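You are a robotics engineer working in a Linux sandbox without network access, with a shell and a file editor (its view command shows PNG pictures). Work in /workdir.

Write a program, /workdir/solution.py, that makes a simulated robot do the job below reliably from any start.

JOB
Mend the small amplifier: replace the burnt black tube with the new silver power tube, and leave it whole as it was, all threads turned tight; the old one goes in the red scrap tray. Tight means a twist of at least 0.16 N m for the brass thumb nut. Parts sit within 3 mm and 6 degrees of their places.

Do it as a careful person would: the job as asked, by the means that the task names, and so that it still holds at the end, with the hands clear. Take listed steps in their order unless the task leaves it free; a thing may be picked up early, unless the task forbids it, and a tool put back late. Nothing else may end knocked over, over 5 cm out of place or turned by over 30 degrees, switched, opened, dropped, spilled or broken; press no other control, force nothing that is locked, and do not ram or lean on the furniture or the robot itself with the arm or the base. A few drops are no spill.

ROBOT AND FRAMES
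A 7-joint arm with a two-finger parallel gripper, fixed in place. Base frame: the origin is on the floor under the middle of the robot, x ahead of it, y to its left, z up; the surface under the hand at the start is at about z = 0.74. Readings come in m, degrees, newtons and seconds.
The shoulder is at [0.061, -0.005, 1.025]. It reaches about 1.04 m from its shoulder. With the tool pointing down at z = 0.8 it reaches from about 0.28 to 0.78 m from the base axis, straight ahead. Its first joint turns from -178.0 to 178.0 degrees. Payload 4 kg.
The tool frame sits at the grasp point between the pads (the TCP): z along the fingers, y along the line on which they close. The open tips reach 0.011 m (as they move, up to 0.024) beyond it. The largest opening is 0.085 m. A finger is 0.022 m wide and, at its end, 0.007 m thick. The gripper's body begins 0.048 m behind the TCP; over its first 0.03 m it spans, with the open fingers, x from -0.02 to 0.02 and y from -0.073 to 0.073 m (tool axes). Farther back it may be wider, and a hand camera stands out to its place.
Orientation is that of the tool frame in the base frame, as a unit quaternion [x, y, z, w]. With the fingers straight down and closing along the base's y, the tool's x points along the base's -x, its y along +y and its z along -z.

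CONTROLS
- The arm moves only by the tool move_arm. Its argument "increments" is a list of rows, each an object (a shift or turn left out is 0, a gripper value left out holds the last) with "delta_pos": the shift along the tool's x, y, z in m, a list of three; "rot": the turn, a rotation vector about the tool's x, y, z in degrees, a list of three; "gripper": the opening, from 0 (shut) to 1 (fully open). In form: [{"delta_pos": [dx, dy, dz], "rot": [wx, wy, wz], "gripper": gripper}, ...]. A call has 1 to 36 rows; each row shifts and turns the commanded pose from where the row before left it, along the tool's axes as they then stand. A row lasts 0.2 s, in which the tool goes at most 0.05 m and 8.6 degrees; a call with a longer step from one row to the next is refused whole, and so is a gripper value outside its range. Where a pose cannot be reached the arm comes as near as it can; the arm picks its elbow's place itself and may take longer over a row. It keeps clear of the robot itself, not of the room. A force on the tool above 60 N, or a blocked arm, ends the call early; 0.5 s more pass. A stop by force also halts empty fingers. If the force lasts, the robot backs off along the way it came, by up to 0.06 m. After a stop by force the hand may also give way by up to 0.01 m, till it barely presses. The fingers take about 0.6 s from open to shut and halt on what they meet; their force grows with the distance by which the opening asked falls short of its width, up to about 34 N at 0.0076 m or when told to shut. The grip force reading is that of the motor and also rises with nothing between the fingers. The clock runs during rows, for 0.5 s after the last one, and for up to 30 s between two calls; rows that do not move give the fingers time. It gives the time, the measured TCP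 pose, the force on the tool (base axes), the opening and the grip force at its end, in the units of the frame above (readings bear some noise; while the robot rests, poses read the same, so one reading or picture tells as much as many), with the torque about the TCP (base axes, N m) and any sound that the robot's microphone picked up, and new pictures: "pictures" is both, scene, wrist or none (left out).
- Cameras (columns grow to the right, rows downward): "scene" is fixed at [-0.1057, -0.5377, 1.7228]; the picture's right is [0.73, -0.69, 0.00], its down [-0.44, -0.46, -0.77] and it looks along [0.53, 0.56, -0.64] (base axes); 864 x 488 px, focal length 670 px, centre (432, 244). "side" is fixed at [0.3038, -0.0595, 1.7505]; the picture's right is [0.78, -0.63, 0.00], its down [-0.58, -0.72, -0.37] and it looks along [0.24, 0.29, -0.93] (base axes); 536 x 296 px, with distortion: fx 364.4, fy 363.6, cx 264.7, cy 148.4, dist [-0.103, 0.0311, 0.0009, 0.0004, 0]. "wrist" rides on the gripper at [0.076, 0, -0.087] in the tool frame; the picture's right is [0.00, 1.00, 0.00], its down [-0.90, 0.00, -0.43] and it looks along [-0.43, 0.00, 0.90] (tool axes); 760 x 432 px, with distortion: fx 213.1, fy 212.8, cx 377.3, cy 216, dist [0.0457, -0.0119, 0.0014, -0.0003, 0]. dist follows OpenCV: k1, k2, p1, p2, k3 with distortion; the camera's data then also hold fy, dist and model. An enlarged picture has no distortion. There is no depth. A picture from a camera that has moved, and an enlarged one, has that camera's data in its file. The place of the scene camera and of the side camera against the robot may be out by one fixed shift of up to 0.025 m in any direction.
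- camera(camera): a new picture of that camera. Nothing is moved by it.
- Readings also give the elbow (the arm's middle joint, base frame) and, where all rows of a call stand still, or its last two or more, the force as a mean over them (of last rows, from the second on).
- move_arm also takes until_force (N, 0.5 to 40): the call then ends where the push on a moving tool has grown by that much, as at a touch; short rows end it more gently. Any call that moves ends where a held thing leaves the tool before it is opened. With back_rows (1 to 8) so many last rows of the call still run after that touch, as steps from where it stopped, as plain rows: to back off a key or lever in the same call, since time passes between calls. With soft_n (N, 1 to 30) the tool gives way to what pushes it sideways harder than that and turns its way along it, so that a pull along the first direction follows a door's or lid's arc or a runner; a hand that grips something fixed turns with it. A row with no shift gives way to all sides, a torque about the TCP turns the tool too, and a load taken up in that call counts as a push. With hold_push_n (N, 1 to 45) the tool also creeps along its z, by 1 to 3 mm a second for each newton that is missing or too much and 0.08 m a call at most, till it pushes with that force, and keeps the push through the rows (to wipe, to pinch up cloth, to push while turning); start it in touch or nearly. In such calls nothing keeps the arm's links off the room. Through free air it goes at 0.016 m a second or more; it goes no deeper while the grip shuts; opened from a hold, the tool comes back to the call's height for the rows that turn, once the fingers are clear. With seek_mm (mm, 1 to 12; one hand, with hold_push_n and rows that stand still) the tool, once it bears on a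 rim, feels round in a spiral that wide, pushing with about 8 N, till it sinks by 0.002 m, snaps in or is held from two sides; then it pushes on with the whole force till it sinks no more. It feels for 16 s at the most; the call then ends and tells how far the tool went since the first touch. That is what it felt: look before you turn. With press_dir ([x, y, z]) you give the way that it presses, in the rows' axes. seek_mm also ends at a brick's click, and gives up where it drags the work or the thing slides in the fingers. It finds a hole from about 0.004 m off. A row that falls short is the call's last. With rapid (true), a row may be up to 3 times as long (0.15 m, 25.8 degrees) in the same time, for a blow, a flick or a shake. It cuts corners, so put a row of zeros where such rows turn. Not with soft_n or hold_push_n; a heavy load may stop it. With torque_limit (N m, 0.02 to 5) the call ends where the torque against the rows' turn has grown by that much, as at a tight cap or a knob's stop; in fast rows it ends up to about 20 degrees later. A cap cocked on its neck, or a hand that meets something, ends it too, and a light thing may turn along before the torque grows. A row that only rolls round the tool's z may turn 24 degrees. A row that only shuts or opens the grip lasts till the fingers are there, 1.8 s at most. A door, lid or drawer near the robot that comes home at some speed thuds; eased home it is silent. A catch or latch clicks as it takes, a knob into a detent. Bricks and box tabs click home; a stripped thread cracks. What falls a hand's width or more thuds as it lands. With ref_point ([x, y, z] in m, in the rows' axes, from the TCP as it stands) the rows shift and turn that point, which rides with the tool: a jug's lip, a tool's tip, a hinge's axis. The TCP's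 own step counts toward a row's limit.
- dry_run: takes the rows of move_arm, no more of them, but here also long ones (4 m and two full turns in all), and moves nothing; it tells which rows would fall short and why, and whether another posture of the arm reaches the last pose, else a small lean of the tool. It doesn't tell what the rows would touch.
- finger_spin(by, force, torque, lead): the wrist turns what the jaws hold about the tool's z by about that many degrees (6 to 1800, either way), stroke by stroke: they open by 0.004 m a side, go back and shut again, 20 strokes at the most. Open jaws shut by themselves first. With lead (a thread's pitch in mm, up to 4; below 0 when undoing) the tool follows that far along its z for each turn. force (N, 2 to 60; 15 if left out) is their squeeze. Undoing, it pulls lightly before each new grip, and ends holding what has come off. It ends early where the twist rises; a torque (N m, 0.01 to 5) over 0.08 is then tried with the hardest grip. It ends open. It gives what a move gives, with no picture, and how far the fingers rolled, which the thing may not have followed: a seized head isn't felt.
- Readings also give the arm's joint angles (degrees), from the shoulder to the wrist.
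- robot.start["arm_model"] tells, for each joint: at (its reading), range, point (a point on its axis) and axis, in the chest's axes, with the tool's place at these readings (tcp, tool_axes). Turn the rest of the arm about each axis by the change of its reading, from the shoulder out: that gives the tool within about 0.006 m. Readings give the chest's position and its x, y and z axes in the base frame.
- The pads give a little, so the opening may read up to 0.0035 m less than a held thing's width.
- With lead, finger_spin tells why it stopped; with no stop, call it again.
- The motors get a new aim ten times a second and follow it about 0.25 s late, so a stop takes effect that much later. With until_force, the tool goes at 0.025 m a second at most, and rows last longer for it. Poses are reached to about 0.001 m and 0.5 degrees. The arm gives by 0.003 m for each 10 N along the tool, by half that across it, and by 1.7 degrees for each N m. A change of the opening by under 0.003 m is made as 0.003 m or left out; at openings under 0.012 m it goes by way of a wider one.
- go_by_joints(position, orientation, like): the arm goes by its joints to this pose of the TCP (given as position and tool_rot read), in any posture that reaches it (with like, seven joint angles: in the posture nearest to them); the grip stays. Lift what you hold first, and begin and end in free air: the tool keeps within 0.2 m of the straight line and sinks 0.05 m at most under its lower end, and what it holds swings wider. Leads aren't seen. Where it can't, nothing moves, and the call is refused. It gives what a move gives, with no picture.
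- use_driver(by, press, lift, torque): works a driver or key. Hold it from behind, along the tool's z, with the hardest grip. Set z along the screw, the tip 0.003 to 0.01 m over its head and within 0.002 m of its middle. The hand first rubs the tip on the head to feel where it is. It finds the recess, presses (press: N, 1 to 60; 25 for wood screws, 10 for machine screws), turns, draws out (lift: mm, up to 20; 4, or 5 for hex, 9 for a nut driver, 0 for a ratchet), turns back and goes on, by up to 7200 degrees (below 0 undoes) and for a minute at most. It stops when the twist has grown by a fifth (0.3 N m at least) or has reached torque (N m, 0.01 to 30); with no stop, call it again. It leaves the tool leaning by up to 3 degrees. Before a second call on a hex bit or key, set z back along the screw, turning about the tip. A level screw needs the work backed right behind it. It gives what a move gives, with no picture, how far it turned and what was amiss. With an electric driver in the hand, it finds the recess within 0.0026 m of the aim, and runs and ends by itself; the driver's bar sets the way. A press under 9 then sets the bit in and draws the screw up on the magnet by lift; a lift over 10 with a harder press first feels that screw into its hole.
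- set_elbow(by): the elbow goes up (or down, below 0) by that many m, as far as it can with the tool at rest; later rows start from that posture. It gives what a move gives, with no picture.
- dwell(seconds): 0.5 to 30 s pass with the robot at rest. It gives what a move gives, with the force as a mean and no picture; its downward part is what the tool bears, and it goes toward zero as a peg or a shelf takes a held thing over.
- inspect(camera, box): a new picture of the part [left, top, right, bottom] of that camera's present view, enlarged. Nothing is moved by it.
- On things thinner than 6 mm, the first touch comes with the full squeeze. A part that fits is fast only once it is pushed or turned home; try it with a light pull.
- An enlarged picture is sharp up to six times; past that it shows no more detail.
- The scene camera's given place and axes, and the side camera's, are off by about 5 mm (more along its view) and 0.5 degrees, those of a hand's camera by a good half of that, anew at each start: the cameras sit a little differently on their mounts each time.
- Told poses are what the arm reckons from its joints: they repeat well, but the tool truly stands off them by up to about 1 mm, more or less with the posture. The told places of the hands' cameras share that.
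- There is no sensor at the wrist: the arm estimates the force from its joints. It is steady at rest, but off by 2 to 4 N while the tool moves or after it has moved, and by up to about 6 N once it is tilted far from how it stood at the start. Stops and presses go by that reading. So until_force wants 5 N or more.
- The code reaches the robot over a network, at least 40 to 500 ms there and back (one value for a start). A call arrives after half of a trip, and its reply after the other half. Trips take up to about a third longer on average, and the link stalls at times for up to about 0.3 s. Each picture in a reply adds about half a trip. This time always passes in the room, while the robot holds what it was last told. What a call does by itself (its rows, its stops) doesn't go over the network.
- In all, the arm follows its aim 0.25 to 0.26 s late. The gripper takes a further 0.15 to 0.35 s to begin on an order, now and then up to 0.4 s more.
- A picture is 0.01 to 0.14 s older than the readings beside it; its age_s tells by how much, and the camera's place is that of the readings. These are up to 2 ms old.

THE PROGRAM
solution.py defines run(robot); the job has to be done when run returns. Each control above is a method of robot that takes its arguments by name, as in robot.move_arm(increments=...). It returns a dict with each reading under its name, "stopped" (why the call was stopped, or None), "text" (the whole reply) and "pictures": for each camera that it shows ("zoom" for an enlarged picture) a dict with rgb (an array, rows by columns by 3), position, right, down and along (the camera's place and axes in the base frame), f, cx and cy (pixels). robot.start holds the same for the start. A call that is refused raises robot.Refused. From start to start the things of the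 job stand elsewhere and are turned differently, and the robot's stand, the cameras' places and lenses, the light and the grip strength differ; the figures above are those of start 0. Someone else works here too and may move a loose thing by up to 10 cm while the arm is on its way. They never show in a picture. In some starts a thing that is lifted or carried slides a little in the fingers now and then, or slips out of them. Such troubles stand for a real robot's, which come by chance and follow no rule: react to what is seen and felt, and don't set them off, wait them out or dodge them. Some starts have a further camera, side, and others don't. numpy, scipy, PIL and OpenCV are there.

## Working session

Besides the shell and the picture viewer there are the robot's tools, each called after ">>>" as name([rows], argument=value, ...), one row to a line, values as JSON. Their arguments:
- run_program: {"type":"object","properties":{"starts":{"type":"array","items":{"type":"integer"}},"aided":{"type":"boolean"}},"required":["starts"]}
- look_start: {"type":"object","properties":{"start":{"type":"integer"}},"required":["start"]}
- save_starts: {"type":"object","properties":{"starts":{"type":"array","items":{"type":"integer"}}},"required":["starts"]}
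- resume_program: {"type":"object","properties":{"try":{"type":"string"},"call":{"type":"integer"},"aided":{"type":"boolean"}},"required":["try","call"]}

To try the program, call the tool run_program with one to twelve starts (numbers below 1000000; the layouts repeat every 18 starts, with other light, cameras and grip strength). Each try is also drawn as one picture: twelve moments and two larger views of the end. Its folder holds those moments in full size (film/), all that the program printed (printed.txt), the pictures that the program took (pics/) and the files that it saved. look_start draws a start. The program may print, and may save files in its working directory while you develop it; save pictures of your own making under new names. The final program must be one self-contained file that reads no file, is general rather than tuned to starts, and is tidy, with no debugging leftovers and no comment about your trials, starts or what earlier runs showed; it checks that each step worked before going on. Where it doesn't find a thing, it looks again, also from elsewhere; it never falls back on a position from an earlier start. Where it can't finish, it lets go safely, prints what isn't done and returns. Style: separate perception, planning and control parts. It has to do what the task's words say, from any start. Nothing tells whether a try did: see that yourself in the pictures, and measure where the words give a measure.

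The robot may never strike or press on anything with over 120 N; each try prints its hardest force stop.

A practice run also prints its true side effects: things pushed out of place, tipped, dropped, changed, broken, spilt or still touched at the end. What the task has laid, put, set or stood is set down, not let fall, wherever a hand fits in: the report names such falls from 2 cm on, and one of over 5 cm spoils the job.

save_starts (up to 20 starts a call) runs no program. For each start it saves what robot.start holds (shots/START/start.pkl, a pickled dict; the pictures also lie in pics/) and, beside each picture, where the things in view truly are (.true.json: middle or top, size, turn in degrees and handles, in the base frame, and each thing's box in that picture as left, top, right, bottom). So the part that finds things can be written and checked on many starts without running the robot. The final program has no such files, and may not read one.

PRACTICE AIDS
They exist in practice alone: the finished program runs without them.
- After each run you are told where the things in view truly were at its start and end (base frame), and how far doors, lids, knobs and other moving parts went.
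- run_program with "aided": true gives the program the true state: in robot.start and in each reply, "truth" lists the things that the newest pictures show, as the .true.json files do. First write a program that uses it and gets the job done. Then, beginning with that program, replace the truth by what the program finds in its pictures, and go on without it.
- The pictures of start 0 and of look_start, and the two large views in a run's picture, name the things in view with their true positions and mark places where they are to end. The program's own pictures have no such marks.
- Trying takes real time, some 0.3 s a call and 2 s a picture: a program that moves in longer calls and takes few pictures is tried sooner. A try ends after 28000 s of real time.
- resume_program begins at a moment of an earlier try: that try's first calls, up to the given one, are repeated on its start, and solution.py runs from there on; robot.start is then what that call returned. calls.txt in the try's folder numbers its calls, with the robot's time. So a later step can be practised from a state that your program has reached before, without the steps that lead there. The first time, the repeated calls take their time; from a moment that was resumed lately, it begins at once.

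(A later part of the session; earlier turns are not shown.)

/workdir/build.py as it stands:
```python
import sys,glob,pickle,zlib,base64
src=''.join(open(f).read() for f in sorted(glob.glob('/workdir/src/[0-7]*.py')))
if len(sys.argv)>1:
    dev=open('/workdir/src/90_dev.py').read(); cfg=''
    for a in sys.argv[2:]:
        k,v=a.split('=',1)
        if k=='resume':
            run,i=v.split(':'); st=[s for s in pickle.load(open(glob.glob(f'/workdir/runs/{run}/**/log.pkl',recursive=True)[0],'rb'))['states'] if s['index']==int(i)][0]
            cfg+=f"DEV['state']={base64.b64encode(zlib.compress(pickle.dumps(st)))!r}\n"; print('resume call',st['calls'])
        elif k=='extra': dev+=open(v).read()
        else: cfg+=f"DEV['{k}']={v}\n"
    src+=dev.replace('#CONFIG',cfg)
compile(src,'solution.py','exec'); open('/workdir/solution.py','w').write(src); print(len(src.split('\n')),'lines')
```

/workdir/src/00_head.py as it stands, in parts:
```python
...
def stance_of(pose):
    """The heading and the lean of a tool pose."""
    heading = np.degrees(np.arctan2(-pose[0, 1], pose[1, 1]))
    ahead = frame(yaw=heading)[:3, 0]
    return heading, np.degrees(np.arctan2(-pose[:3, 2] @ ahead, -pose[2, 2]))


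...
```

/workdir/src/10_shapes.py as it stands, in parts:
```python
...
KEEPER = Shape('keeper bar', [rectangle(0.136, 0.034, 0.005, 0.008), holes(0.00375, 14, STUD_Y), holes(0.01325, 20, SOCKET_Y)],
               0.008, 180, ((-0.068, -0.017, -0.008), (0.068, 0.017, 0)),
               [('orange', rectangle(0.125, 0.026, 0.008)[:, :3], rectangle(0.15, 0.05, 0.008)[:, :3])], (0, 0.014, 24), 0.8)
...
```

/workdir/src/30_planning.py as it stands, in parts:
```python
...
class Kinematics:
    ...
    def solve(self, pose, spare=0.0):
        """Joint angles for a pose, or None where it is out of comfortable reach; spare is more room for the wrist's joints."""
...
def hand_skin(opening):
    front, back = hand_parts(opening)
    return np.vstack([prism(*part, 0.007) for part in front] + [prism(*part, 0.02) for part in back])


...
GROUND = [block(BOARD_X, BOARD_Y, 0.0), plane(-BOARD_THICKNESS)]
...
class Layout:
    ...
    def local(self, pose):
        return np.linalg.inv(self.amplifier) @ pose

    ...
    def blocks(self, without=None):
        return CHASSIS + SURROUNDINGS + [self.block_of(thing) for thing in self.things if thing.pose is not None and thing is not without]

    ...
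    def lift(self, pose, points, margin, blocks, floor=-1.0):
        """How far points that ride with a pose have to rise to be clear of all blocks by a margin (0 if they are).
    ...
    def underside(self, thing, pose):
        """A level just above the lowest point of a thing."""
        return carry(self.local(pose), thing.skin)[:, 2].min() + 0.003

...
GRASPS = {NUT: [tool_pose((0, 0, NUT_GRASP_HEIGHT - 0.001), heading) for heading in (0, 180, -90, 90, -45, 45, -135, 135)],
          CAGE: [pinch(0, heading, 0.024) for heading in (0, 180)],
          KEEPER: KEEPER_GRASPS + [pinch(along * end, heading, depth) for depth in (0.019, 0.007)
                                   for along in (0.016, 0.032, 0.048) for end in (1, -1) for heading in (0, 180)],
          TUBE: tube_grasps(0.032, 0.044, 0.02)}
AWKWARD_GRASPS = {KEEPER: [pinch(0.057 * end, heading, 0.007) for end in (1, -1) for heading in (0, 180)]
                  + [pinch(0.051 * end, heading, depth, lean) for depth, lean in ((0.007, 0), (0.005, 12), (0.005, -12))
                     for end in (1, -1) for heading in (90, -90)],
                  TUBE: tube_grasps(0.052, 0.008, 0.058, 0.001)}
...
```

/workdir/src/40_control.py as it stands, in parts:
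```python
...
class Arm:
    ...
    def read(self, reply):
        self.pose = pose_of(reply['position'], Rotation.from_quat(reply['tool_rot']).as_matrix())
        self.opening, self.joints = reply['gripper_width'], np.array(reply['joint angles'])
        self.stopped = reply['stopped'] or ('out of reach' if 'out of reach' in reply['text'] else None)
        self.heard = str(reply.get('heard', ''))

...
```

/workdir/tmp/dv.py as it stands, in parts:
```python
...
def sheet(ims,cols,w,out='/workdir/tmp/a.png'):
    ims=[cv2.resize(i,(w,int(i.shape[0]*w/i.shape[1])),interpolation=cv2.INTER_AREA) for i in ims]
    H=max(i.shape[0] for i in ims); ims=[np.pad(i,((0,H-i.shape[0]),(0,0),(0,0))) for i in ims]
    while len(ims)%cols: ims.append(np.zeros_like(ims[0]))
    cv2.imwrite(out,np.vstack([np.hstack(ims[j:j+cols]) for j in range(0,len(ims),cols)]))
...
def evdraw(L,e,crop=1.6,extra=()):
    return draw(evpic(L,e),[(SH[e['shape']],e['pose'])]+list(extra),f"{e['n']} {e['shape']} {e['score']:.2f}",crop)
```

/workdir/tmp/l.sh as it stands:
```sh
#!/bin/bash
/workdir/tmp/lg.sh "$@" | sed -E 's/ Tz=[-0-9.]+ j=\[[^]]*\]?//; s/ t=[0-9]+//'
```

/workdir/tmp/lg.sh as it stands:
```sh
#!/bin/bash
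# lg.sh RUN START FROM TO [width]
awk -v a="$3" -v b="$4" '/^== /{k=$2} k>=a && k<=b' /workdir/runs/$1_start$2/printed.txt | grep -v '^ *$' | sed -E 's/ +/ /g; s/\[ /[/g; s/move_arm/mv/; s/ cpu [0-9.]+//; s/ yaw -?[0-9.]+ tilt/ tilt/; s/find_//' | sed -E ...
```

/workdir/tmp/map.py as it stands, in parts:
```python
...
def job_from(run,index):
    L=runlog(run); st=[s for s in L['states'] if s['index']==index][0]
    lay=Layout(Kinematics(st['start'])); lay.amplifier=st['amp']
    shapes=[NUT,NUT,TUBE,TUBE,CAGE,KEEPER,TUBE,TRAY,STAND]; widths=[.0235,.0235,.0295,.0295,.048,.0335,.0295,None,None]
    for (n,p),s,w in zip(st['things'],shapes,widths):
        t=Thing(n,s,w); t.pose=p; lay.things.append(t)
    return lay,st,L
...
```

```bash
cd /workdir; bash tmp/l.sh 025 42 11 12 175 | sed -n '/DROP/,$p' | grep -v "mv 1 \|dwell" | head -14; cat > tmp/t22.py <<'E'
import sys; argv=sys.argv; sys.argv=sys.argv[:1]
exec(open('/workdir/tmp/map.py').read())
lay,st,L=job_from('025_start42',11); k=lay.things[5]
e=L['events'][-1]; k.pose=e['pose']; q=lay.local(k.pose); print(q)
for g in GRASPS[KEEPER]+AWKWARD_GRASPS[KEEPER]:
    tool=k.pose@g; o=k.width+.007; fl=lay.underside(k,k.pose)
    hits=[i for i,b in enumerate(GROUND+lay.blocks(without=k)) if lay.lift(tool,hand_skin(round(o,3)),.001,[b],fl)]
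    print(g[:3,3]*1000,np.round(stance_of(lay.local(tool))),lay.kinematics.solve(tool) is not None,hits)
ev=[e for e in L['events'] if e['shape']=='keeper bar' and e['step']==11]
sheet([evdraw(L,[x for x in ev if x['f']=='find_around'][0],2.5),evdraw(L,ev[-1],1.8)],2,450)
E
python3 tmp/t22.py | awk 'NR<=4 || NR%2==1' | head -32
```

```text
 !!DROP 11 0.06521237191018465
put back the keeper bar: dropped
 [293] mv 15 p=[-0.2 -0.7 184.7] h=-179.9 l=-0.1 w=85.1 F=[-1.8 0.2 1.8] 
 <294> near keeper bar s=0.14 [3.1 4.8 136. ] yaw -89.9 el 0.0 moved [-4.8 3.1 0. 0. 0. 0.1] TRUE d=[39.2 -138.5 95.9] tilt 35
 <294> perched keeper bar s=0.14 [3.1 4.8 136. ] yaw -89.9 el 0.0 moved [-4.8 3.1 0. 0. 0. 0.1] TRUE d=[39.2 -138.5 95.9] tilt 35
 [295] mv 9 p=[-40.1 -8.8 310. ] h=-179.9 l=-0.1 w=85.1 F=[-1.6 -0.8 0.8] 
 <296> around keeper bar s=0.84 [-41. 157.1 8. ] yaw 61.9 el 0.0 TRUE d=[-5. 13.8 -32.1] tilt 35
 <296> near keeper bar s=0.86 [-39.7 159.2 8. ] yaw 62.4 el 0.0 moved [2.5 -0.2 0. 0. 0. 0.5] TRUE d=[-3.7 15.9 -32.1] tilt 35
 [297] mv 17 p=[-61.4 111.2 97.2] h=157.6 l=23.7 w=40.5 F=[-0.2 0. 0.9] 
 <298> near keeper bar s=0.82 [-38.1 146.1 20.9] yaw -112.3 el 13.4 moved [0.4 -0.3 -4.3 1.2 4.3 -1.1] TRUE d=[-1.6 1.6 -19. ] tilt 35
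 [299] mv 10 p=[-68.8 146.1 111.3] h=-180.0 l=0.2 w=85.1 F=[-0.8 0.8 0.1] 
 <300> near keeper bar s=1.06 [-39.6 146.1 26.9] yaw -110.8 el 20.4 moved [1.9 -0.2 5.9 11.3 -6.2 3.5] TRUE d=[-2.6 1.1 -12.6] tilt 35
put back the keeper bar: the hand has no room around the keeper bar
 [302] mv 4 p=[-69.1 146.1 117.2] h=179.9 l=-0.3 w=85.1 F=[-1.6 1.3 0.8] 
[[-0.3   0.91 -0.29 -0.04]
 [-0.85 -0.12  0.51  0.14]
 [ 0.43  0.4   0.81  0.04]
 [ 0.    0.    0.    1.  ]]
[-32.   0.   5.] [-97. -30.] True [0, 12, 29]
[-0.  0. 17.] [-97. -30.] True [12, 25, 29]
[16.  0.  5.] [-97. -30.] True [2, 12, 25, 29]
[-16.   0.   5.] [-97. -30.] True [12, 25, 29]
[32.  0.  5.] [-97. -30.] True [2, 26, 29]
[-32.   0.   5.] [-97. -30.] True [0, 12, 29]
[48.  0.  5.] [-97. -30.] True [2, 26, 29]
[-48.   0.   5.] [-97. -30.] True [0, 1, 12, 29]
[16.  0. 17.] [-97. -30.] True [12, 25, 29]
[-16.   0.  17.] [-97. -30.] True [12, 25, 29]
[32.  0. 17.] [-97. -30.] True [26, 29]
[-32.   0.  17.] [-97. -30.] True [12, 29]
[48.  0. 17.] [-97. -30.] True [26, 29]
[-48.   0.  17.] [-97. -30.] True [0, 12, 29]
[57.  0. 17.] [-97. -30.] True [26, 29]
[-57.   0.  17.] [-97. -30.] True [0, 12, 29]
[51. -0. 17.] [-19. -28.] True [2]
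[-51.  -0.  17.] [-19. -28.] True [0, 12, 29]
[51.    4.99 18.48] [-19. -16.] True [2]
[-51.     4.99  18.48] [-19. -16.] True [12, 29]
[51.   -4.99 18.48] [-19. -41.] True [25, 26, 29]
[-51.    -4.99  18.48] [-19. -41.] True [0, 12, 29]
```

View /workdir/tmp/a.png

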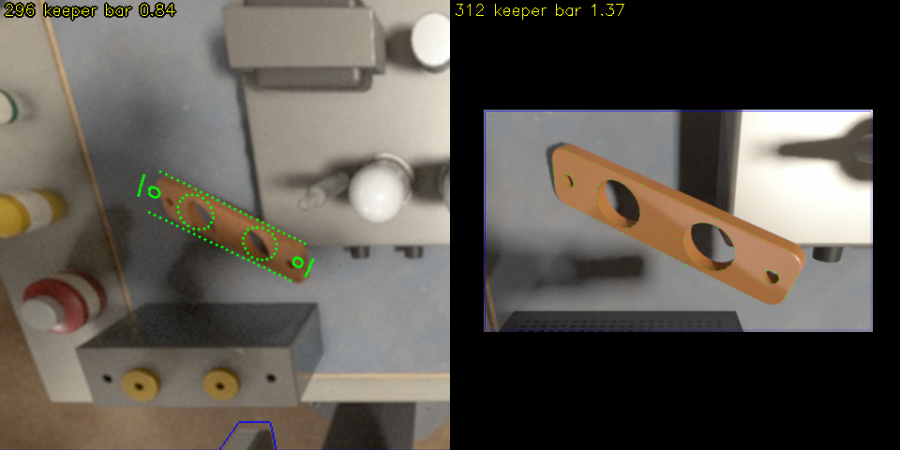

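```bash
cd /workdir; python3 build.py; python3 - <<'E'
import ast,re,collections
s=open('solution.py').read(); t=ast.parse(s)
names=collections.Counter(re.findall(r'[A-Za-z_]\w*',re.sub(r'"""[\s\S]*?"""|#.*','',s)))
defs=set()
for n in ast.walk(t):
    if isinstance(n,(ast.FunctionDef,ast.ClassDef)): defs.add(n.name)
    if isinstance(n,ast.Name) and isinstance(n.ctx,ast.Store): defs.add(n.id)
    if isinstance(n,ast.Attribute) and isinstance(n.ctx,ast.Store): defs.add(n.attr)
print('unused',[d for d in defs if names[d]<2])
for f in ast.walk(t):
    if isinstance(f,ast.FunctionDef):
        used={n.id for n in ast.walk(f) if isinstance(n,ast.Name) and isinstance(n.ctx,ast.Load)}
        st={n.id for n in ast.walk(f) if isinstance(n,ast.Name) and isinstance(n.ctx,ast.Store)}|{a.arg for a in f.args.args}
        u=st-used-{'_','self'}
        if u: print(f.name,u)
L=s.split('\n'); print(collections.Counter(min(len(l)//10*10,150) for l in L if len(l)>=110))
for i,l in enumerate(L):
    if len(l)>130: print(i+1,len(l))
E
python3 -m pyflakes solution.py 2>&1 | head; python3 -m pycodestyle --max-line-length=140 solution.py 2>&1 | head
```

```text
1795 lines
unused []
outline {'eye'}
Counter({110: 48, 120: 38, 130: 16, 140: 5})
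133 141
135 132
259 131
501 132
534 138
674 137
729 132
731 139
734 140
764 138
768 138
864 140
870 133
885 132
933 133
1109 149
1124 131
1125 134
1514 135
1520 141
python3.13: No module named pyflakes
python3.13: No module named pycodestyle
```

```bash
cd /workdir; for f in src/[0-5]*.py; do awk -v f=$(basename $f) 'length>120{print f":"NR": "$0}' $f; done
```

```text
00_head.py:120:     return np.array([(x, *point) for x in np.linspace(*x_range, int(np.ptp(x_range) / gap) + 2) for point in rim] + ends)
00_head.py:133:               (0.0135, [(y + 0.002, z - 0.03), (y + 0.016, z - 0.03), (y + 0.032, z - 0.047), (y + 0.03, z - 0.057), (y + 0.002, z - 0.05)]),
00_head.py:135:               (0.0135, [(y + 0.02, z - 0.05), (y + 0.032, z - 0.047), (0.069, -0.065 - swing / 2), (0.045, -0.09), (0.03, -0.085)])]
00_head.py:138:     back = [((-0.042, 0.042), oblong((-0.042, 0.042), (-0.2, -0.09))), ((-0.045, 0.045), oblong((-0.06, 0.06), (-0.36, -0.2))),
00_head.py:139:             ((0.06, 0.1), oblong((-0.016, 0.016), (-0.135, -0.08))), ((0.035, 0.085), oblong((-0.046, 0.046), (-0.175, -0.135))),
10_shapes.py:37:     centres = [(x * (length / 2 - radius), y * (width / 2 - radius), 0) for x, y in ((1, 1), (-1, 1), (-1, -1), (1, -1))]
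10_shapes.py:74:         super().__init__(name, [np.zeros((0, 6))], TUBE_RADIUS, 360, ((-SPIGOT, -0.016, -0.016), (TUBE_LENGTH, 0.016, 0.016)),
10_shapes.py:105: KEEPER = Shape('keeper bar', [rectangle(0.136, 0.034, 0.005, 0.008), holes(0.00375, 14, STUD_Y), holes(0.01325, 20, SOCKET_Y)],
10_shapes.py:107:                [('orange', rectangle(0.125, 0.026, 0.008)[:, :3], rectangle(0.15, 0.05, 0.008)[:, :3])], (0, 0.014, 24), 0.8)
10_shapes.py:111: STAND = Shape('tube stand', [arc(0.022, 36), arc(0.0045, 12)], 0.014, 0, ((-0.0225, -0.0225, -0.014), (0.0225, 0.0225, 0)),
10_shapes.py:117:             [('brass', arc(0.008, 12, (0, y, 0))[:, :3], arc(0.022, 12, (0, y, 0))[:, :3]) for y in (-STUD_Y, STUD_Y)], likely=0.8)
20_vision.py:93:         """The x-y plane of a pose as a square picture (columns along x, rows along y), what is clear in it, and its points."""
20_vision.py:238:         outside = np.maximum(np.abs(x - np.mean(BOARD_X)) - np.ptp(BOARD_X) / 2, np.abs(y - np.mean(BOARD_Y)) - np.ptp(BOARD_Y) / 2)
25_sight.py:25:     guesses = [sweep(picture, shape, raised(seat, height), (0.008, 0.008, 0, 0, 0, 5), 0.0015) for height in (0.006, 0.012, 0.018, 0.024)]
25_sight.py:54:     drift = min(abs(step_between(pose, kept)[0]) / 0.0015, 1.5) ** 2      # a sinking mistaken for a shift looks like this
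25_sight.py:77:         return np.array([(picture.project(spot(pose, *place), picture.tool @ mount) - pixel) / picture.scale(spot(pose, *place))
30_planning.py:57:         dip = np.arccos(min((self.fore ** 2 + length ** 2 - self.upper ** 2) / (2 * self.fore * length), 1)) - np.arctan2(line[2], level)
30_planning.py:64:         """Joint angles for a pose, or None where it is out of comfortable reach; spare is more room for the wrist's joints."""
30_planning.py:71:             error = np.r_[pose[:3, 3] - reached[:3, 3], 0.3 * cv2.Rodrigues(pose[:3, :3] @ reached[:3, :3].T)[0].ravel()]
30_planning.py:112:            + [block((0, 0), (y, y), top, radius) for y in (-STUD_Y, STUD_Y) for radius, top in ((0.005, 0.128), (0.003, STUD_TOP))])
30_planning.py:114: SURROUNDINGS = ([block((-0.16, 0.2), (0.275, 0.45), 0.1), block((-0.5, 0.5), (0.45, 0.8), 0.5), block((-0.18, 0.3), (-0.7, -0.318), 0.024)]
30_planning.py:117: PARKING = [block((-0.155, -0.105), (0.095, 0.245), 0.104), block((-0.055, 0.0), (0.04, 0.175), 0.058)]     # for the cage and the keeper bar
30_planning.py:144:         return Block(points[:, :2].mean(axis=0), axes, np.ptp(points[:, :2] @ axes, axis=0) / 2, 0.0, points[:, 2].max())
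30_planning.py:147:         return CHASSIS + SURROUNDINGS + [self.block_of(thing) for thing in self.things if thing.pose is not None and thing is not without]
30_planning.py:151:         return [solid._replace(middle=solid.middle + solid.axes @ (side * (solid.half - 0.0015)), half=np.where(side, 0.0015, solid.half))
30_planning.py:177:         level = max(obstacle.top for obstacle in GROUND + self.blocks(without=thing) if obstacle.distance(spine).min() <= 0)
30_planning.py:209:         stances = [(self.kinematics.heading(start, roll), stance_of(start)[1]), (self.kinematics.heading(end), stance_of(end)[1])]
30_planning.py:247:         return (self.kinematics.within_span(raised(tool, 0.03)) and not self.lift(tool, hand_skin(round(opening, 3)), margin, blocks, floor)
30_planning.py:253:         return self.fits(thing.pose @ grasp, opening, margin, GROUND + self.blocks(without=thing), self.underside(thing, thing.pose))
30_planning.py:266:         blocks = [obstacle for obstacle in self.blocks(without=thing) + PARKING * (thing.shape is TUBE) if obstacle.top > floor]
30_planning.py:268:                 and all(self.fits(pose @ grasp, thing.width + 0.02, 0.7 * margin, blocks, spare=2000 * margin) for grasp in grasps))
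30_planning.py:277:             safe = self.on_board(carry(pose, thing.skin), 0.008) and not (thing.shape is TUBE and self.may_roll_off(pose))
30_planning.py:297:             margin = next((m for m in (0.005, 0.003, 0.001) if self.fits(tool, tube.width + SOCKET_SPARE, m, blocks)), None)
30_planning.py:299:                 best.append((abs(swing) - 4000 * margin + 1000 * max(0.05 - self.kinematics.slack(tool), 0), swing, pose))
30_planning.py:308:         options = itertools.product((0, 180), range(-32, 33, 8), range(-24, 17, 8), (0, -0.005, 0.005), (0, -0.006, 0.006))
30_planning.py:312:                 pose = tray.pose @ frame((along, across, 0), end + swing, tilt) @ frame(((SPIGOT - TUBE_LENGTH) / 2, 0, 0))
30_planning.py:316:                         and not self.lift(tool, hand_skin(opening), margin / 8, walls) and self.fits(tool, opening, margin, blocks)):
30_planning.py:343: KEEPER_GRASPS = [on_keeper(1), on_keeper(-1), pinch(0, 0, 0.007), pinch(0, 180, 0.007)]     # those in which it can be fitted
30_planning.py:344: GRASPS = {NUT: [tool_pose((0, 0, NUT_GRASP_HEIGHT - 0.001), heading) for heading in (0, 180, -90, 90, -45, 45, -135, 135)],
40_control.py:84:         self.read(self.robot.go_by_joints(position=pose[:3, 3].tolist(), orientation=quaternion.tolist(), like=joints.tolist()))
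40_control.py:94:         self.read(self.robot.move_arm(increments=[{}] * 3, hold_push_n=force, seek_mm=5, press_dir=(-self.pose[2, :3]).tolist()))
50_job.py:9: OVERVIEWS = [(-0.04, -0.01, 0.31, -180), (-0.08, -0.17, 0.24, -180), (-0.08, 0.15, 0.24, -180), (-0.12, -0.05, 0.27, -90), (-0.12, 0.05, 0.27, -270)]
50_job.py:24:         self.new_tube, self.tray, self.stand = Thing('silver tube', TUBE, 0.0295), Thing('scrap tray', TRAY), Thing('stand', STAND)
50_job.py:25:         self.layout.things = [*self.nuts.values(), *self.tubes.values(), self.cage, self.keeper, self.new_tube, self.tray, self.stand]
50_job.py:64:         self.travel(raised(target, self.layout.lift(target, self.bulk(opening), NARROW_BERTH, self.layout.blocks())), opening)
50_job.py:142:         return self.fit_lying(picture, thing, pose) if score > LIKELY and thing.shape in (KEEPER, TUBE) else (pose, score)
50_job.py:162:             if thing.shape.period == 180 and thing.last_pose is not None and thing.pose[:3, 0] @ thing.last_pose[:3, 0] < 0:
50_job.py:345:         """Set the held thing down on the board near a wished (x, y), with room for the first of some grasps that allows it."""
50_job.py:361:             target = raised(shifted(pose, 0.0011 * (across * sideways + along * np.cross(sideways, UP))), entry + 0.0015)
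50_job.py:414:         self.arm.move([self.arm.aim @ frame(yaw=-turn * share) for share in np.linspace(0, 1, int(abs(turn) / 23) + 2)[1:]], turn=23.5)
50_job.py:420:         turn = [self.over_stud(nut.pose[:3, 3], ADVANCE * (0.5 + way * share), way * STROKE * share) for share in np.linspace(-0.4, 0.5, 10)]
50_job.py:468:         self.arm.move([pose @ frame((0, 0, -ADVANCE * share), -STROKE * share) @ around for share in np.linspace(0, 1, 30)[1:]])
50_job.py:589:         self.park((-0.09, -0.12), (180, -135, 135, -150, 150, -120, 120, -90, 90, -45, 45, 0), [SOCKET_GRASP, GRASPS[TUBE][0]])
50_job.py:595:         if self.held is tube or self.layout.may_roll_off(tube.pose) and self.take_if_room(tube, [SOCKET_GRASP, *GRASPS[TUBE]]):
```

```bash
cd /workdir; ls; wc -l src/*; for f in src/[0-5]*.py; do awk -v f=$(basename $f) 'length>120{print f":"NR": "$0}' $f; done
```

```text
build.py
exp
mont.py
pics
runs
shots
solution.py
src
src_v1
start0
tmp
  142 src/00_head.py
  121 src/10_shapes.py
  246 src/20_vision.py
  108 src/25_sight.py
  354 src/30_planning.py
  129 src/40_control.py
  694 src/50_job.py
  124 src/90_dev.py
 1918 total
00_head.py:120:     return np.array([(x, *point) for x in np.linspace(*x_range, int(np.ptp(x_range) / gap) + 2) for point in rim] + ends)
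00_head.py:133:               (0.0135, [(y + 0.002, z - 0.03), (y + 0.016, z - 0.03), (y + 0.032, z - 0.047), (y + 0.03, z - 0.057), (y + 0.002, z - 0.05)]),
00_head.py:135:               (0.0135, [(y + 0.02, z - 0.05), (y + 0.032, z - 0.047), (0.069, -0.065 - swing / 2), (0.045, -0.09), (0.03, -0.085)])]
00_head.py:138:     back = [((-0.042, 0.042), oblong((-0.042, 0.042), (-0.2, -0.09))), ((-0.045, 0.045), oblong((-0.06, 0.06), (-0.36, -0.2))),
00_head.py:139:             ((0.06, 0.1), oblong((-0.016, 0.016), (-0.135, -0.08))), ((0.035, 0.085), oblong((-0.046, 0.046), (-0.175, -0.135))),
10_shapes.py:37:     centres = [(x * (length / 2 - radius), y * (width / 2 - radius), 0) for x, y in ((1, 1), (-1, 1), (-1, -1), (1, -1))]
10_shapes.py:74:         super().__init__(name, [np.zeros((0, 6))], TUBE_RADIUS, 360, ((-SPIGOT, -0.016, -0.016), (TUBE_LENGTH, 0.016, 0.016)),
10_shapes.py:105: KEEPER = Shape('keeper bar', [rectangle(0.136, 0.034, 0.005, 0.008), holes(0.00375, 14, STUD_Y), holes(0.01325, 20, SOCKET_Y)],
10_shapes.py:107:                [('orange', rectangle(0.125, 0.026, 0.008)[:, :3], rectangle(0.15, 0.05, 0.008)[:, :3])], (0, 0.014, 24), 0.8)
10_shapes.py:111: STAND = Shape('tube stand', [arc(0.022, 36), arc(0.0045, 12)], 0.014, 0, ((-0.0225, -0.0225, -0.014), (0.0225, 0.0225, 0)),
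10_shapes.py:117:             [('brass', arc(0.008, 12, (0, y, 0))[:, :3], arc(0.022, 12, (0, y, 0))[:, :3]) for y in (-STUD_Y, STUD_Y)], likely=0.8)
20_vision.py:93:         """The x-y plane of a pose as a square picture (columns along x, rows along y), what is clear in it, and its points."""
20_vision.py:238:         outside = np.maximum(np.abs(x - np.mean(BOARD_X)) - np.ptp(BOARD_X) / 2, np.abs(y - np.mean(BOARD_Y)) - np.ptp(BOARD_Y) / 2)
25_sight.py:25:     guesses = [sweep(picture, shape, raised(seat, height), (0.008, 0.008, 0, 0, 0, 5), 0.0015) for height in (0.006, 0.012, 0.018, 0.024)]
25_sight.py:54:     drift = min(abs(step_between(pose, kept)[0]) / 0.0015, 1.5) ** 2      # a sinking mistaken for a shift looks like this
25_sight.py:77:         return np.array([(picture.project(spot(pose, *place), picture.tool @ mount) - pixel) / picture.scale(spot(pose, *place))
30_planning.py:57:         dip = np.arccos(min((self.fore ** 2 + length ** 2 - self.upper ** 2) / (2 * self.fore * length), 1)) - np.arctan2(line[2], level)
30_planning.py:64:         """Joint angles for a pose, or None where it is out of comfortable reach; spare is more room for the wrist's joints."""
30_planning.py:71:             error = np.r_[pose[:3, 3] - reached[:3, 3], 0.3 * cv2.Rodrigues(pose[:3, :3] @ reached[:3, :3].T)[0].ravel()]
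30_planning.py:112:            + [block((0, 0), (y, y), top, radius) for y in (-STUD_Y, STUD_Y) for radius, top in ((0.005, 0.128), (0.003, STUD_TOP))])
30_planning.py:114: SURROUNDINGS = ([block((-0.16, 0.2), (0.275, 0.45), 0.1), block((-0.5, 0.5), (0.45, 0.8), 0.5), block((-0.18, 0.3), (-0.7, -0.318), 0.024)]
30_planning.py:117: PARKING = [block((-0.155, -0.105), (0.095, 0.245), 0.104), block((-0.055, 0.0), (0.04, 0.175), 0.058)]     # for the cage and the keeper bar
30_planning.py:144:         return Block(points[:, :2].mean(axis=0), axes, np.ptp(points[:, :2] @ axes, axis=0) / 2, 0.0, points[:, 2].max())
30_planning.py:147:         return CHASSIS + SURROUNDINGS + [self.block_of(thing) for thing in self.things if thing.pose is not None and thing is not without]
30_planning.py:151:         return [solid._replace(middle=solid.middle + solid.axes @ (side * (solid.half - 0.0015)), half=np.where(side, 0.0015, solid.half))
30_planning.py:177:         level = max(obstacle.top for obstacle in GROUND + self.blocks(without=thing) if obstacle.distance(spine).min() <= 0)
30_planning.py:209:         stances = [(self.kinematics.heading(start, roll), stance_of(start)[1]), (self.kinematics.heading(end), stance_of(end)[1])]
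30_planning.py:247:         return (self.kinematics.within_span(raised(tool, 0.03)) and not self.lift(tool, hand_skin(round(opening, 3)), margin, blocks, floor)
30_planning.py:253:         return self.fits(thing.pose @ grasp, opening, margin, GROUND + self.blocks(without=thing), self.underside(thing, thing.pose))
30_planning.py:266:         blocks = [obstacle for obstacle in self.blocks(without=thing) + PARKING * (thing.shape is TUBE) if obstacle.top > floor]
30_planning.py:268:                 and all(self.fits(pose @ grasp, thing.width + 0.02, 0.7 * margin, blocks, spare=2000 * margin) for grasp in grasps))
30_planning.py:277:             safe = self.on_board(carry(pose, thing.skin), 0.008) and not (thing.shape is TUBE and self.may_roll_off(pose))
30_planning.py:297:             margin = next((m for m in (0.005, 0.003, 0.001) if self.fits(tool, tube.width + SOCKET_SPARE, m, blocks)), None)
30_planning.py:299:                 best.append((abs(swing) - 4000 * margin + 1000 * max(0.05 - self.kinematics.slack(tool), 0), swing, pose))
30_planning.py:308:         options = itertools.product((0, 180), range(-32, 33, 8), range(-24, 17, 8), (0, -0.005, 0.005), (0, -0.006, 0.006))
30_planning.py:312:                 pose = tray.pose @ frame((along, across, 0), end + swing, tilt) @ frame(((SPIGOT - TUBE_LENGTH) / 2, 0, 0))
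30_planning.py:316:                         and not self.lift(tool, hand_skin(opening), margin / 8, walls) and self.fits(tool, opening, margin, blocks)):
30_planning.py:343: KEEPER_GRASPS = [on_keeper(1), on_keeper(-1), pinch(0, 0, 0.007), pinch(0, 180, 0.007)]     # those in which it can be fitted
30_planning.py:344: GRASPS = {NUT: [tool_pose((0, 0, NUT_GRASP_HEIGHT - 0.001), heading) for heading in (0, 180, -90, 90, -45, 45, -135, 135)],
40_control.py:84:         self.read(self.robot.go_by_joints(position=pose[:3, 3].tolist(), orientation=quaternion.tolist(), like=joints.tolist()))
40_control.py:94:         self.read(self.robot.move_arm(increments=[{}] * 3, hold_push_n=force, seek_mm=5, press_dir=(-self.pose[2, :3]).tolist()))
50_job.py:9: OVERVIEWS = [(-0.04, -0.01, 0.31, -180), (-0.08, -0.17, 0.24, -180), (-0.08, 0.15, 0.24, -180), (-0.12, -0.05, 0.27, -90), (-0.12, 0.05, 0.27, -270)]
50_job.py:24:         self.new_tube, self.tray, self.stand = Thing('silver tube', TUBE, 0.0295), Thing('scrap tray', TRAY), Thing('stand', STAND)
50_job.py:25:         self.layout.things = [*self.nuts.values(), *self.tubes.values(), self.cage, self.keeper, self.new_tube, self.tray, self.stand]
50_job.py:64:         self.travel(raised(target, self.layout.lift(target, self.bulk(opening), NARROW_BERTH, self.layout.blocks())), opening)
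50_job.py:142:         return self.fit_lying(picture, thing, pose) if score > LIKELY and thing.shape in (KEEPER, TUBE) else (pose, score)
50_job.py:162:             if thing.shape.period == 180 and thing.last_pose is not None and thing.pose[:3, 0] @ thing.last_pose[:3, 0] < 0:
50_job.py:345:         """Set the held thing down on the board near a wished (x, y), with room for the first of some grasps that allows it."""
50_job.py:361:             target = raised(shifted(pose, 0.0011 * (across * sideways + along * np.cross(sideways, UP))), entry + 0.0015)
50_job.py:414:         self.arm.move([self.arm.aim @ frame(yaw=-turn * share) for share in np.linspace(0, 1, int(abs(turn) / 23) + 2)[1:]], turn=23.5)
50_job.py:420:         turn = [self.over_stud(nut.pose[:3, 3], ADVANCE * (0.5 + way * share), way * STROKE * share) for share in np.linspace(-0.4, 0.5, 10)]
50_job.py:468:         self.arm.move([pose @ frame((0, 0, -ADVANCE * share), -STROKE * share) @ around for share in np.linspace(0, 1, 30)[1:]])
50_job.py:589:         self.park((-0.09, -0.12), (180, -135, 135, -150, 150, -120, 120, -90, 90, -45, 45, 0), [SOCKET_GRASP, GRASPS[TUBE][0]])
50_job.py:595:         if self.held is tube or self.layout.may_roll_off(tube.pose) and self.take_if_room(tube, [SOCKET_GRASP, *GRASPS[TUBE]]):
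```

```bash
cd /workdir; cat build.py; cat tmp/ed.py; cat tmp/l.sh
```

```text
import sys,glob,pickle,zlib,base64
src=''.join(open(f).read() for f in sorted(glob.glob('/workdir/src/[0-7]*.py')))
if len(sys.argv)>1:
    dev=open('/workdir/src/90_dev.py').read(); cfg=''
    for a in sys.argv[2:]:
        k,v=a.split('=',1)
        if k=='resume':
            run,i=v.split(':'); st=[s for s in pickle.load(open(glob.glob(f'/workdir/runs/{run}/**/log.pkl',recursive=True)[0],'rb'))['states'] if s['index']==int(i)][0]
            cfg+=f"DEV['state']={base64.b64encode(zlib.compress(pickle.dumps(st)))!r}\n"; print('resume call',st['calls'])
        elif k=='extra': dev+=open(v).read()
        else: cfg+=f"DEV['{k}']={v}\n"
    src+=dev.replace('#CONFIG',cfg)
compile(src,'solution.py','exec'); open('/workdir/solution.py','w').write(src); print(len(src.split('\n')),'lines')
def sub(f,a,b,n=1):
    f='/workdir/src/'+f; s=open(f).read(); assert s.count(a)>=1,(f,a); assert n==0 or s.count(a)==1,('many',f,a); open(f,'w').write(s.replace(a,b))
#!/bin/bash
/workdir/tmp/lg.sh "$@" | sed -E 's/ Tz=[-0-9.]+ j=\[[^]]*\]?//; s/ t=[0-9]+//'
```

```bash
cd /workdir; cp -r src src_v2; cp solution.py tmp/solution_before_wrap.py; cat src/00_head.py src/10_shapes.py
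```

```text
"""Replace the burnt tube of the small amplifier.

The nuts come off and are laid on the cage, the cage goes onto the board and the keeper bar onto the
edge of the chassis. The black tube goes into the scrap tray, the silver one into its socket, and the
rest goes back on in reverse order.

Lengths are in metres and angles in degrees. A pose is a 4 x 4 matrix. The amplifier's own frame
lies on the board under the middle of the cage: x to its back, y to its left, z up.
"""
import functools
import itertools
from typing import NamedTuple

import cv2
import numpy as np
from scipy.optimize import least_squares
from scipy.spatial.transform import Rotation

# ======================================================================================
# Dimensions
# ======================================================================================

BENCH_LEVEL, BOARD_THICKNESS = 0.74, 0.007
BOARD_LEVEL = BENCH_LEVEL + BOARD_THICKNESS
BOARD_X, BOARD_Y = (-0.18, 0.16), (-0.28, 0.26)     # the board in the amplifier's frame
CHASSIS_TOP, SOCKET_TOP, KEEPER_TOP, CAGE_TOP, STUD_TOP, NUT_TOP = 0.05, 0.064, 0.136, 0.142, 0.153, 0.154
STUD_Y, SOCKET_Y = 0.058, 0.026
PITCH, THREAD = 0.001, 0.0056                       # a nut's way per turn, and the least that it goes in all
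SPIGOT, TUBE_LENGTH, TUBE_RADIUS = 0.012, 0.071, 0.016
TUBE_MIDDLE, TUBE_GRIP = 0.03, 0.036                # where it balances and where it is held, from the foot of its base
TRAY_FLOOR = 0.004
FULL_OPENING = 0.085
UP = np.array([0.0, 0.0, 1.0])


class Trouble(Exception):
    """A step did not work."""


# ======================================================================================
# Geometry
# ======================================================================================

def pose_of(position=(0, 0, 0), axes=np.eye(3)):
    pose = np.eye(4)
    pose[:3, :3], pose[:3, 3] = axes, position
    return pose


def frame(position=(0, 0, 0), yaw=0.0, pitch=0.0):
    return pose_of(position, Rotation.from_euler('ZY', [yaw, pitch], degrees=True).as_matrix())


def motion(step):
    """The pose of a shift and a rotation vector; several steps give several poses."""
    step = np.asarray(step, float)
    poses = np.zeros(step.shape[:-1] + (4, 4))
    poses[..., :3, :3] = Rotation.from_rotvec(step[..., 3:], degrees=True).as_matrix()
    poses[..., :3, 3], poses[..., 3, 3] = step[..., :3], 1.0
    return poses


def step_between(start, end):
    """The shift and rotation vector, in the axes of start, that lead to end."""
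    change = np.linalg.inv(start) @ end
    return np.r_[change[:3, 3], Rotation.from_matrix(change[:3, :3]).as_rotvec(degrees=True)]


def shifted(pose, offset):
    return pose_of(pose[:3, 3] + offset, pose[:3, :3])


def raised(pose, height):
    return shifted(pose, height * UP)


def carry(pose, points):
    """Points given in a pose's frame, seen from outside it."""
    return points @ np.swapaxes(pose[..., :3, :3], -1, -2) + pose[..., None, :3, 3]


def spot(pose, *point):
    return pose[:3, :3] @ point + pose[:3, 3]


def yaw_of(pose):
    return np.degrees(np.arctan2(pose[1, 0], pose[0, 0]))


def wrap(angle):
    return (angle + 180.0) % 360.0 - 180.0


def tool_pose(position, heading, lean=0.0):
    """The tool pointing down, its camera looking toward heading, its body leaning that way by lean."""
    return frame(position, heading) @ frame(pitch=180.0 + lean)


def stance_of(pose):
    """The heading and the lean of a tool pose."""
    heading = np.degrees(np.arctan2(-pose[0, 1], pose[1, 1]))
    ahead = frame(yaw=heading)[:3, 0]
    return heading, np.degrees(np.arctan2(-pose[:3, 2] @ ahead, -pose[2, 2]))


def corners(low, high):
    return np.array(list(itertools.product(*zip(low, high))))


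def prism(x_range, polygon, gap=None):
    """Points on a prism along x over a polygon in y and z: its corners, or all over it, gap apart."""
    polygon = np.array(polygon, float)
    if gap is None:
        return np.array([(x, *corner) for x in x_range for corner in polygon])
    rim = np.vstack([np.linspace(a, b, int(np.linalg.norm(b - a) / gap) + 1, endpoint=False)
                     for a, b in zip(polygon, np.roll(polygon, -1, axis=0))])
    middle = polygon.mean(axis=0)
    shares = np.arange(0, 1, 2 * gap / np.ptp(polygon, axis=0).min())[1:]
    ends = [(x, *point) for x in x_range for share in shares for point in middle + share * (rim[::2] - middle)]
    return np.array([(x, *point) for x in np.linspace(*x_range, int(np.ptp(x_range) / gap) + 2) for point in rim] + ends)


def oblong(y_range, z_range):
    return [(y_range[0], z_range[0]), (y_range[1], z_range[0]), (y_range[1], z_range[1]), (y_range[0], z_range[1])]


def hand_parts(opening):
    """The hand as prisms in the tool frame: those that its camera sees, and those farther back."""
    swing = 0.0376 - (FULL_OPENING - opening) / 2
    y, z = opening / 2, np.sqrt(0.0571 ** 2 - swing ** 2) - 0.032     # the inner corner of a finger tip
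    finger = [(0.011, oblong((y, y + 0.0075), (z - 0.0375, z))),
              (0.008, [(y + 0.0075, z - 0.008), (y + 0.014, z - 0.012), (y + 0.016, z - 0.03), (y + 0.0075, z - 0.03)]),
              (0.0135, [(y + 0.002, z - 0.03), (y + 0.016, z - 0.03), (y + 0.032, z - 0.047), (y + 0.03, z - 0.057), (y + 0.002, z - 0.05)]),
              (0.0195, [(y + 0.002, z - 0.04), (y + 0.013, z - 0.04), (0.022, -0.08), (0.007, -0.075)]),
              (0.0135, [(y + 0.02, z - 0.05), (y + 0.032, z - 0.047), (0.069, -0.065 - swing / 2), (0.045, -0.09), (0.03, -0.085)])]
    front = [((-half, half), np.array(polygon) * (side, 1)) for half, polygon in finger for side in (-1, 1)]
    front.append(((-0.03, 0.03), oblong((-0.038, 0.038), (-0.1, -0.057))))
    back = [((-0.042, 0.042), oblong((-0.042, 0.042), (-0.2, -0.09))), ((-0.045, 0.045), oblong((-0.06, 0.06), (-0.36, -0.2))),
            ((0.06, 0.1), oblong((-0.016, 0.016), (-0.135, -0.08))), ((0.035, 0.085), oblong((-0.046, 0.046), (-0.175, -0.135))),
            ((-0.055, -0.035), oblong((-0.018, 0.018), (-0.125, -0.085)))]
    return front, back


# ======================================================================================
# Perception: what the parts look like
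# ======================================================================================

FAINT, LIKELY, SURE = 0.35, 0.55, 0.95      # levels of likeness between a shape and a picture


def arc(radius, count, centre=(0, 0, 0), start=0.0, end=360.0):
    """Edge points along a level circle: rows of position and tangent."""
    angle = np.radians(start + (np.arange(count) + 0.5) * (end - start) / count)
    cos, sin, zero = np.cos(angle), np.sin(angle), np.zeros(count)
    return np.c_[np.c_[cos, sin, zero] * radius + centre, -sin, cos, zero]


def cylinder(radius, heights):
    return np.vstack([arc(radius, 16, (0, 0, z))[:, :3] for z in heights])


def line(start, end, count):
    start, end = np.array(start, float), np.array(end, float)
    share = (np.arange(count)[:, None] + 0.5) / count
    return np.c_[start + share * (end - start), np.tile((end - start) / np.linalg.norm(end - start), (count, 1))]


def rectangle(length, width, gap, corner=0.0, centre=(0, 0, 0)):
    """Edge points, gap apart, along the straight parts of a level rectangle."""
    x, y, sides = length / 2, width / 2, []
    for sign in (-1, 1):
        sides.append(line((corner - x, sign * y, 0), (x - corner, sign * y, 0), round(length / gap)))
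        sides.append(line((sign * x, corner - y, 0), (sign * x, y - corner, 0), round(1.5 * width / gap)))
    return np.vstack(sides) + np.r_[centre, 0, 0, 0]


def roundings(length, width, radius):
    """Edge points along the rounded corners of a level rectangle."""
    centres = [(x * (length / 2 - radius), y * (width / 2 - radius), 0) for x, y in ((1, 1), (-1, 1), (-1, -1), (1, -1))]
    return np.vstack([arc(radius, 5, centre, 90 * index, 90 * index + 90) for index, centre in enumerate(centres)])


class Shape:
    """A part's edges and coloured patches in its own frame, whose origin is the middle of its top.

    rest is the origin's height over what the part lies on, period the turn after which it looks the
    same, bounds a box around it. A patch is a colour, points that have it and points that do not.
    play is how far it may slide along its x and z and swivel between the pads; likely is the least
    likeness that counts.
    """

    def __init__(self, name, edges, rest, period, bounds, patches=(), play=(0, 0.014, 0), likely=LIKELY):
        self.name, self.edges, self.rest, self.period = name, np.vstack(edges), rest, period
        self.bounds, self.patches, self.play, self.likely = bounds, patches, play, likely

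    def outline(self, eye):
        return self.edges

    def skin(self):
        x, y, z = zip(*self.bounds)
        return prism(x, oblong(y, z), 0.007) if self.period else cylinder(x[1], z)


class TubeShape(Shape):
    """A tube: x runs from the foot of the base toward the dome. Its outline depends on the view."""

    def __init__(self, name):
        dome = np.radians(np.linspace(10, 86, 14))
        along = np.r_[np.linspace(-0.008, -0.004, 5), np.linspace(0.002, 0.015, 9), np.linspace(0.021, 0.051, 11)]
        self.along = np.r_[along, 0.053 + 0.018 * np.sin(dome)]
        self.radius = np.r_[[0.004] * 5, [0.016] * 9, [0.015] * 11, 0.015 * np.cos(dome)]
        self.slope = np.r_[np.zeros(25), -0.015 / 0.018 * np.tan(dome)]
        base = np.array([(x, y, 0.012) for x in (0.004, 0.008, 0.013) for y in (-0.009, -0.003, 0.003, 0.009)])
        around = np.array([(x, y, 0) for x in (0.004, 0.012) for y in (-0.024, 0.024)])
        glass = np.vstack([base + (0.02, 0, 0), base + (0.045, 0, 0)])
        super().__init__(name, [np.zeros((0, 6))], TUBE_RADIUS, 360, ((-SPIGOT, -0.016, -0.016), (TUBE_LENGTH, 0.016, 0.016)),
                         [('brown', base, around), ('brown', base, glass)], (0.014, 0.014, 0), 0.6)

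    def skin(self):
        profile = [(-SPIGOT, 0.004), (0.0, TUBE_RADIUS), *zip(self.along, self.radius)]
        return np.vstack([arc(radius, 16, (0, 0, x))[:, [2, 0, 1]] for x, radius in profile])

    def outline(self, eye):
        toward = np.arctan2(eye[2], eye[1])
        grazing = (self.radius - self.slope * (self.along - eye[0])) / np.hypot(eye[1], eye[2])
        seen, edges = np.abs(grazing) < 1, []
        for sign in (-1, 1):
            angle = toward + sign * np.arccos(grazing[seen])
            ring = np.c_[np.cos(angle), np.sin(angle)]
            points = np.c_[self.along[seen], ring * self.radius[seen, None]]
            tangents = np.cross(np.c_[-self.slope[seen], ring], points - eye)
            edges.append(np.c_[points, tangents / np.linalg.norm(tangents, axis=1)[:, None]])
        for x in (0.0, 0.017):
            rim = arc(TUBE_RADIUS, 14, (0, 0, x), np.degrees(toward) - 70, np.degrees(toward) + 70)
            edges.append(rim[:, [2, 0, 1, 5, 3, 4]])
        return np.vstack(edges)


def holes(radius, count, x, z=0.0):
    return np.vstack([arc(radius, count, (sign * x, 0, z)) for sign in (-1, 1)])


NUT = Shape('nut', [arc(0.0117, 32), arc(0.0035, 16)], 0.012, 0, ((-0.012, -0.012, -0.012), (0.012, 0.012, 0)),
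            [('brass', arc(0.008, 16)[:, :3], arc(0.019, 16)[:, :3])])
CAGE = Shape('cage', [rectangle(0.148, 0.048, 0.005), holes(0.004, 14, STUD_Y)], 0.092, 180,
             ((-0.074, -0.024, -0.092), (0.074, 0.024, 0)), play=(0, 0.016, 15))
KEEPER = Shape('keeper bar', [rectangle(0.136, 0.034, 0.005, 0.008), holes(0.00375, 14, STUD_Y), holes(0.01325, 20, SOCKET_Y)],
               0.008, 180, ((-0.068, -0.017, -0.008), (0.068, 0.017, 0)),
               [('orange', rectangle(0.125, 0.026, 0.008)[:, :3], rectangle(0.15, 0.05, 0.008)[:, :3])], (0, 0.014, 24), 0.8)
TRAY = Shape('scrap tray', [rectangle(0.11, 0.075, 0.005, 0.006), roundings(0.11, 0.075, 0.006)], 0.03, 180,
             ((-0.055, -0.0375, -0.03), (0.055, 0.0375, 0)),
             [('red', rectangle(0.106, 0.071, 0.008, 0.004)[:, :3], rectangle(0.119, 0.084, 0.008)[:, :3])], likely=0.7)
STAND = Shape('tube stand', [arc(0.022, 36), arc(0.0045, 12)], 0.014, 0, ((-0.0225, -0.0225, -0.014), (0.0225, 0.0225, 0)),
              [('wood', arc(0.014, 16)[:, :3], arc(0.04, 16)[:, :3])])
TUBE = TubeShape('tube')
STUD = Shape('stud', [arc(0.0022, 20), arc(0.003, 20, (0, 0, -0.0008))], 0.0, 0, None)
LID = Shape('cage with its nuts', [rectangle(0.048, 0.148, 0.005, 0.0, (0, 0, CAGE_TOP - NUT_TOP))]
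            + [arc(0.0117, 28, (0, y, 0)) for y in (-STUD_Y, STUD_Y)], NUT_TOP, 180, None,
            [('brass', arc(0.008, 12, (0, y, 0))[:, :3], arc(0.022, 12, (0, y, 0))[:, :3]) for y in (-STUD_Y, STUD_Y)], likely=0.8)

# Colours as hue and least saturation in the plane of log(red / green) and log(green / blue).
COLOURS = {'red': (8, 0.5), 'brown': (18, 0.25), 'orange': (45, 0.5), 'brass': (76, 0.5), 'wood': (66, 0.3)}
```

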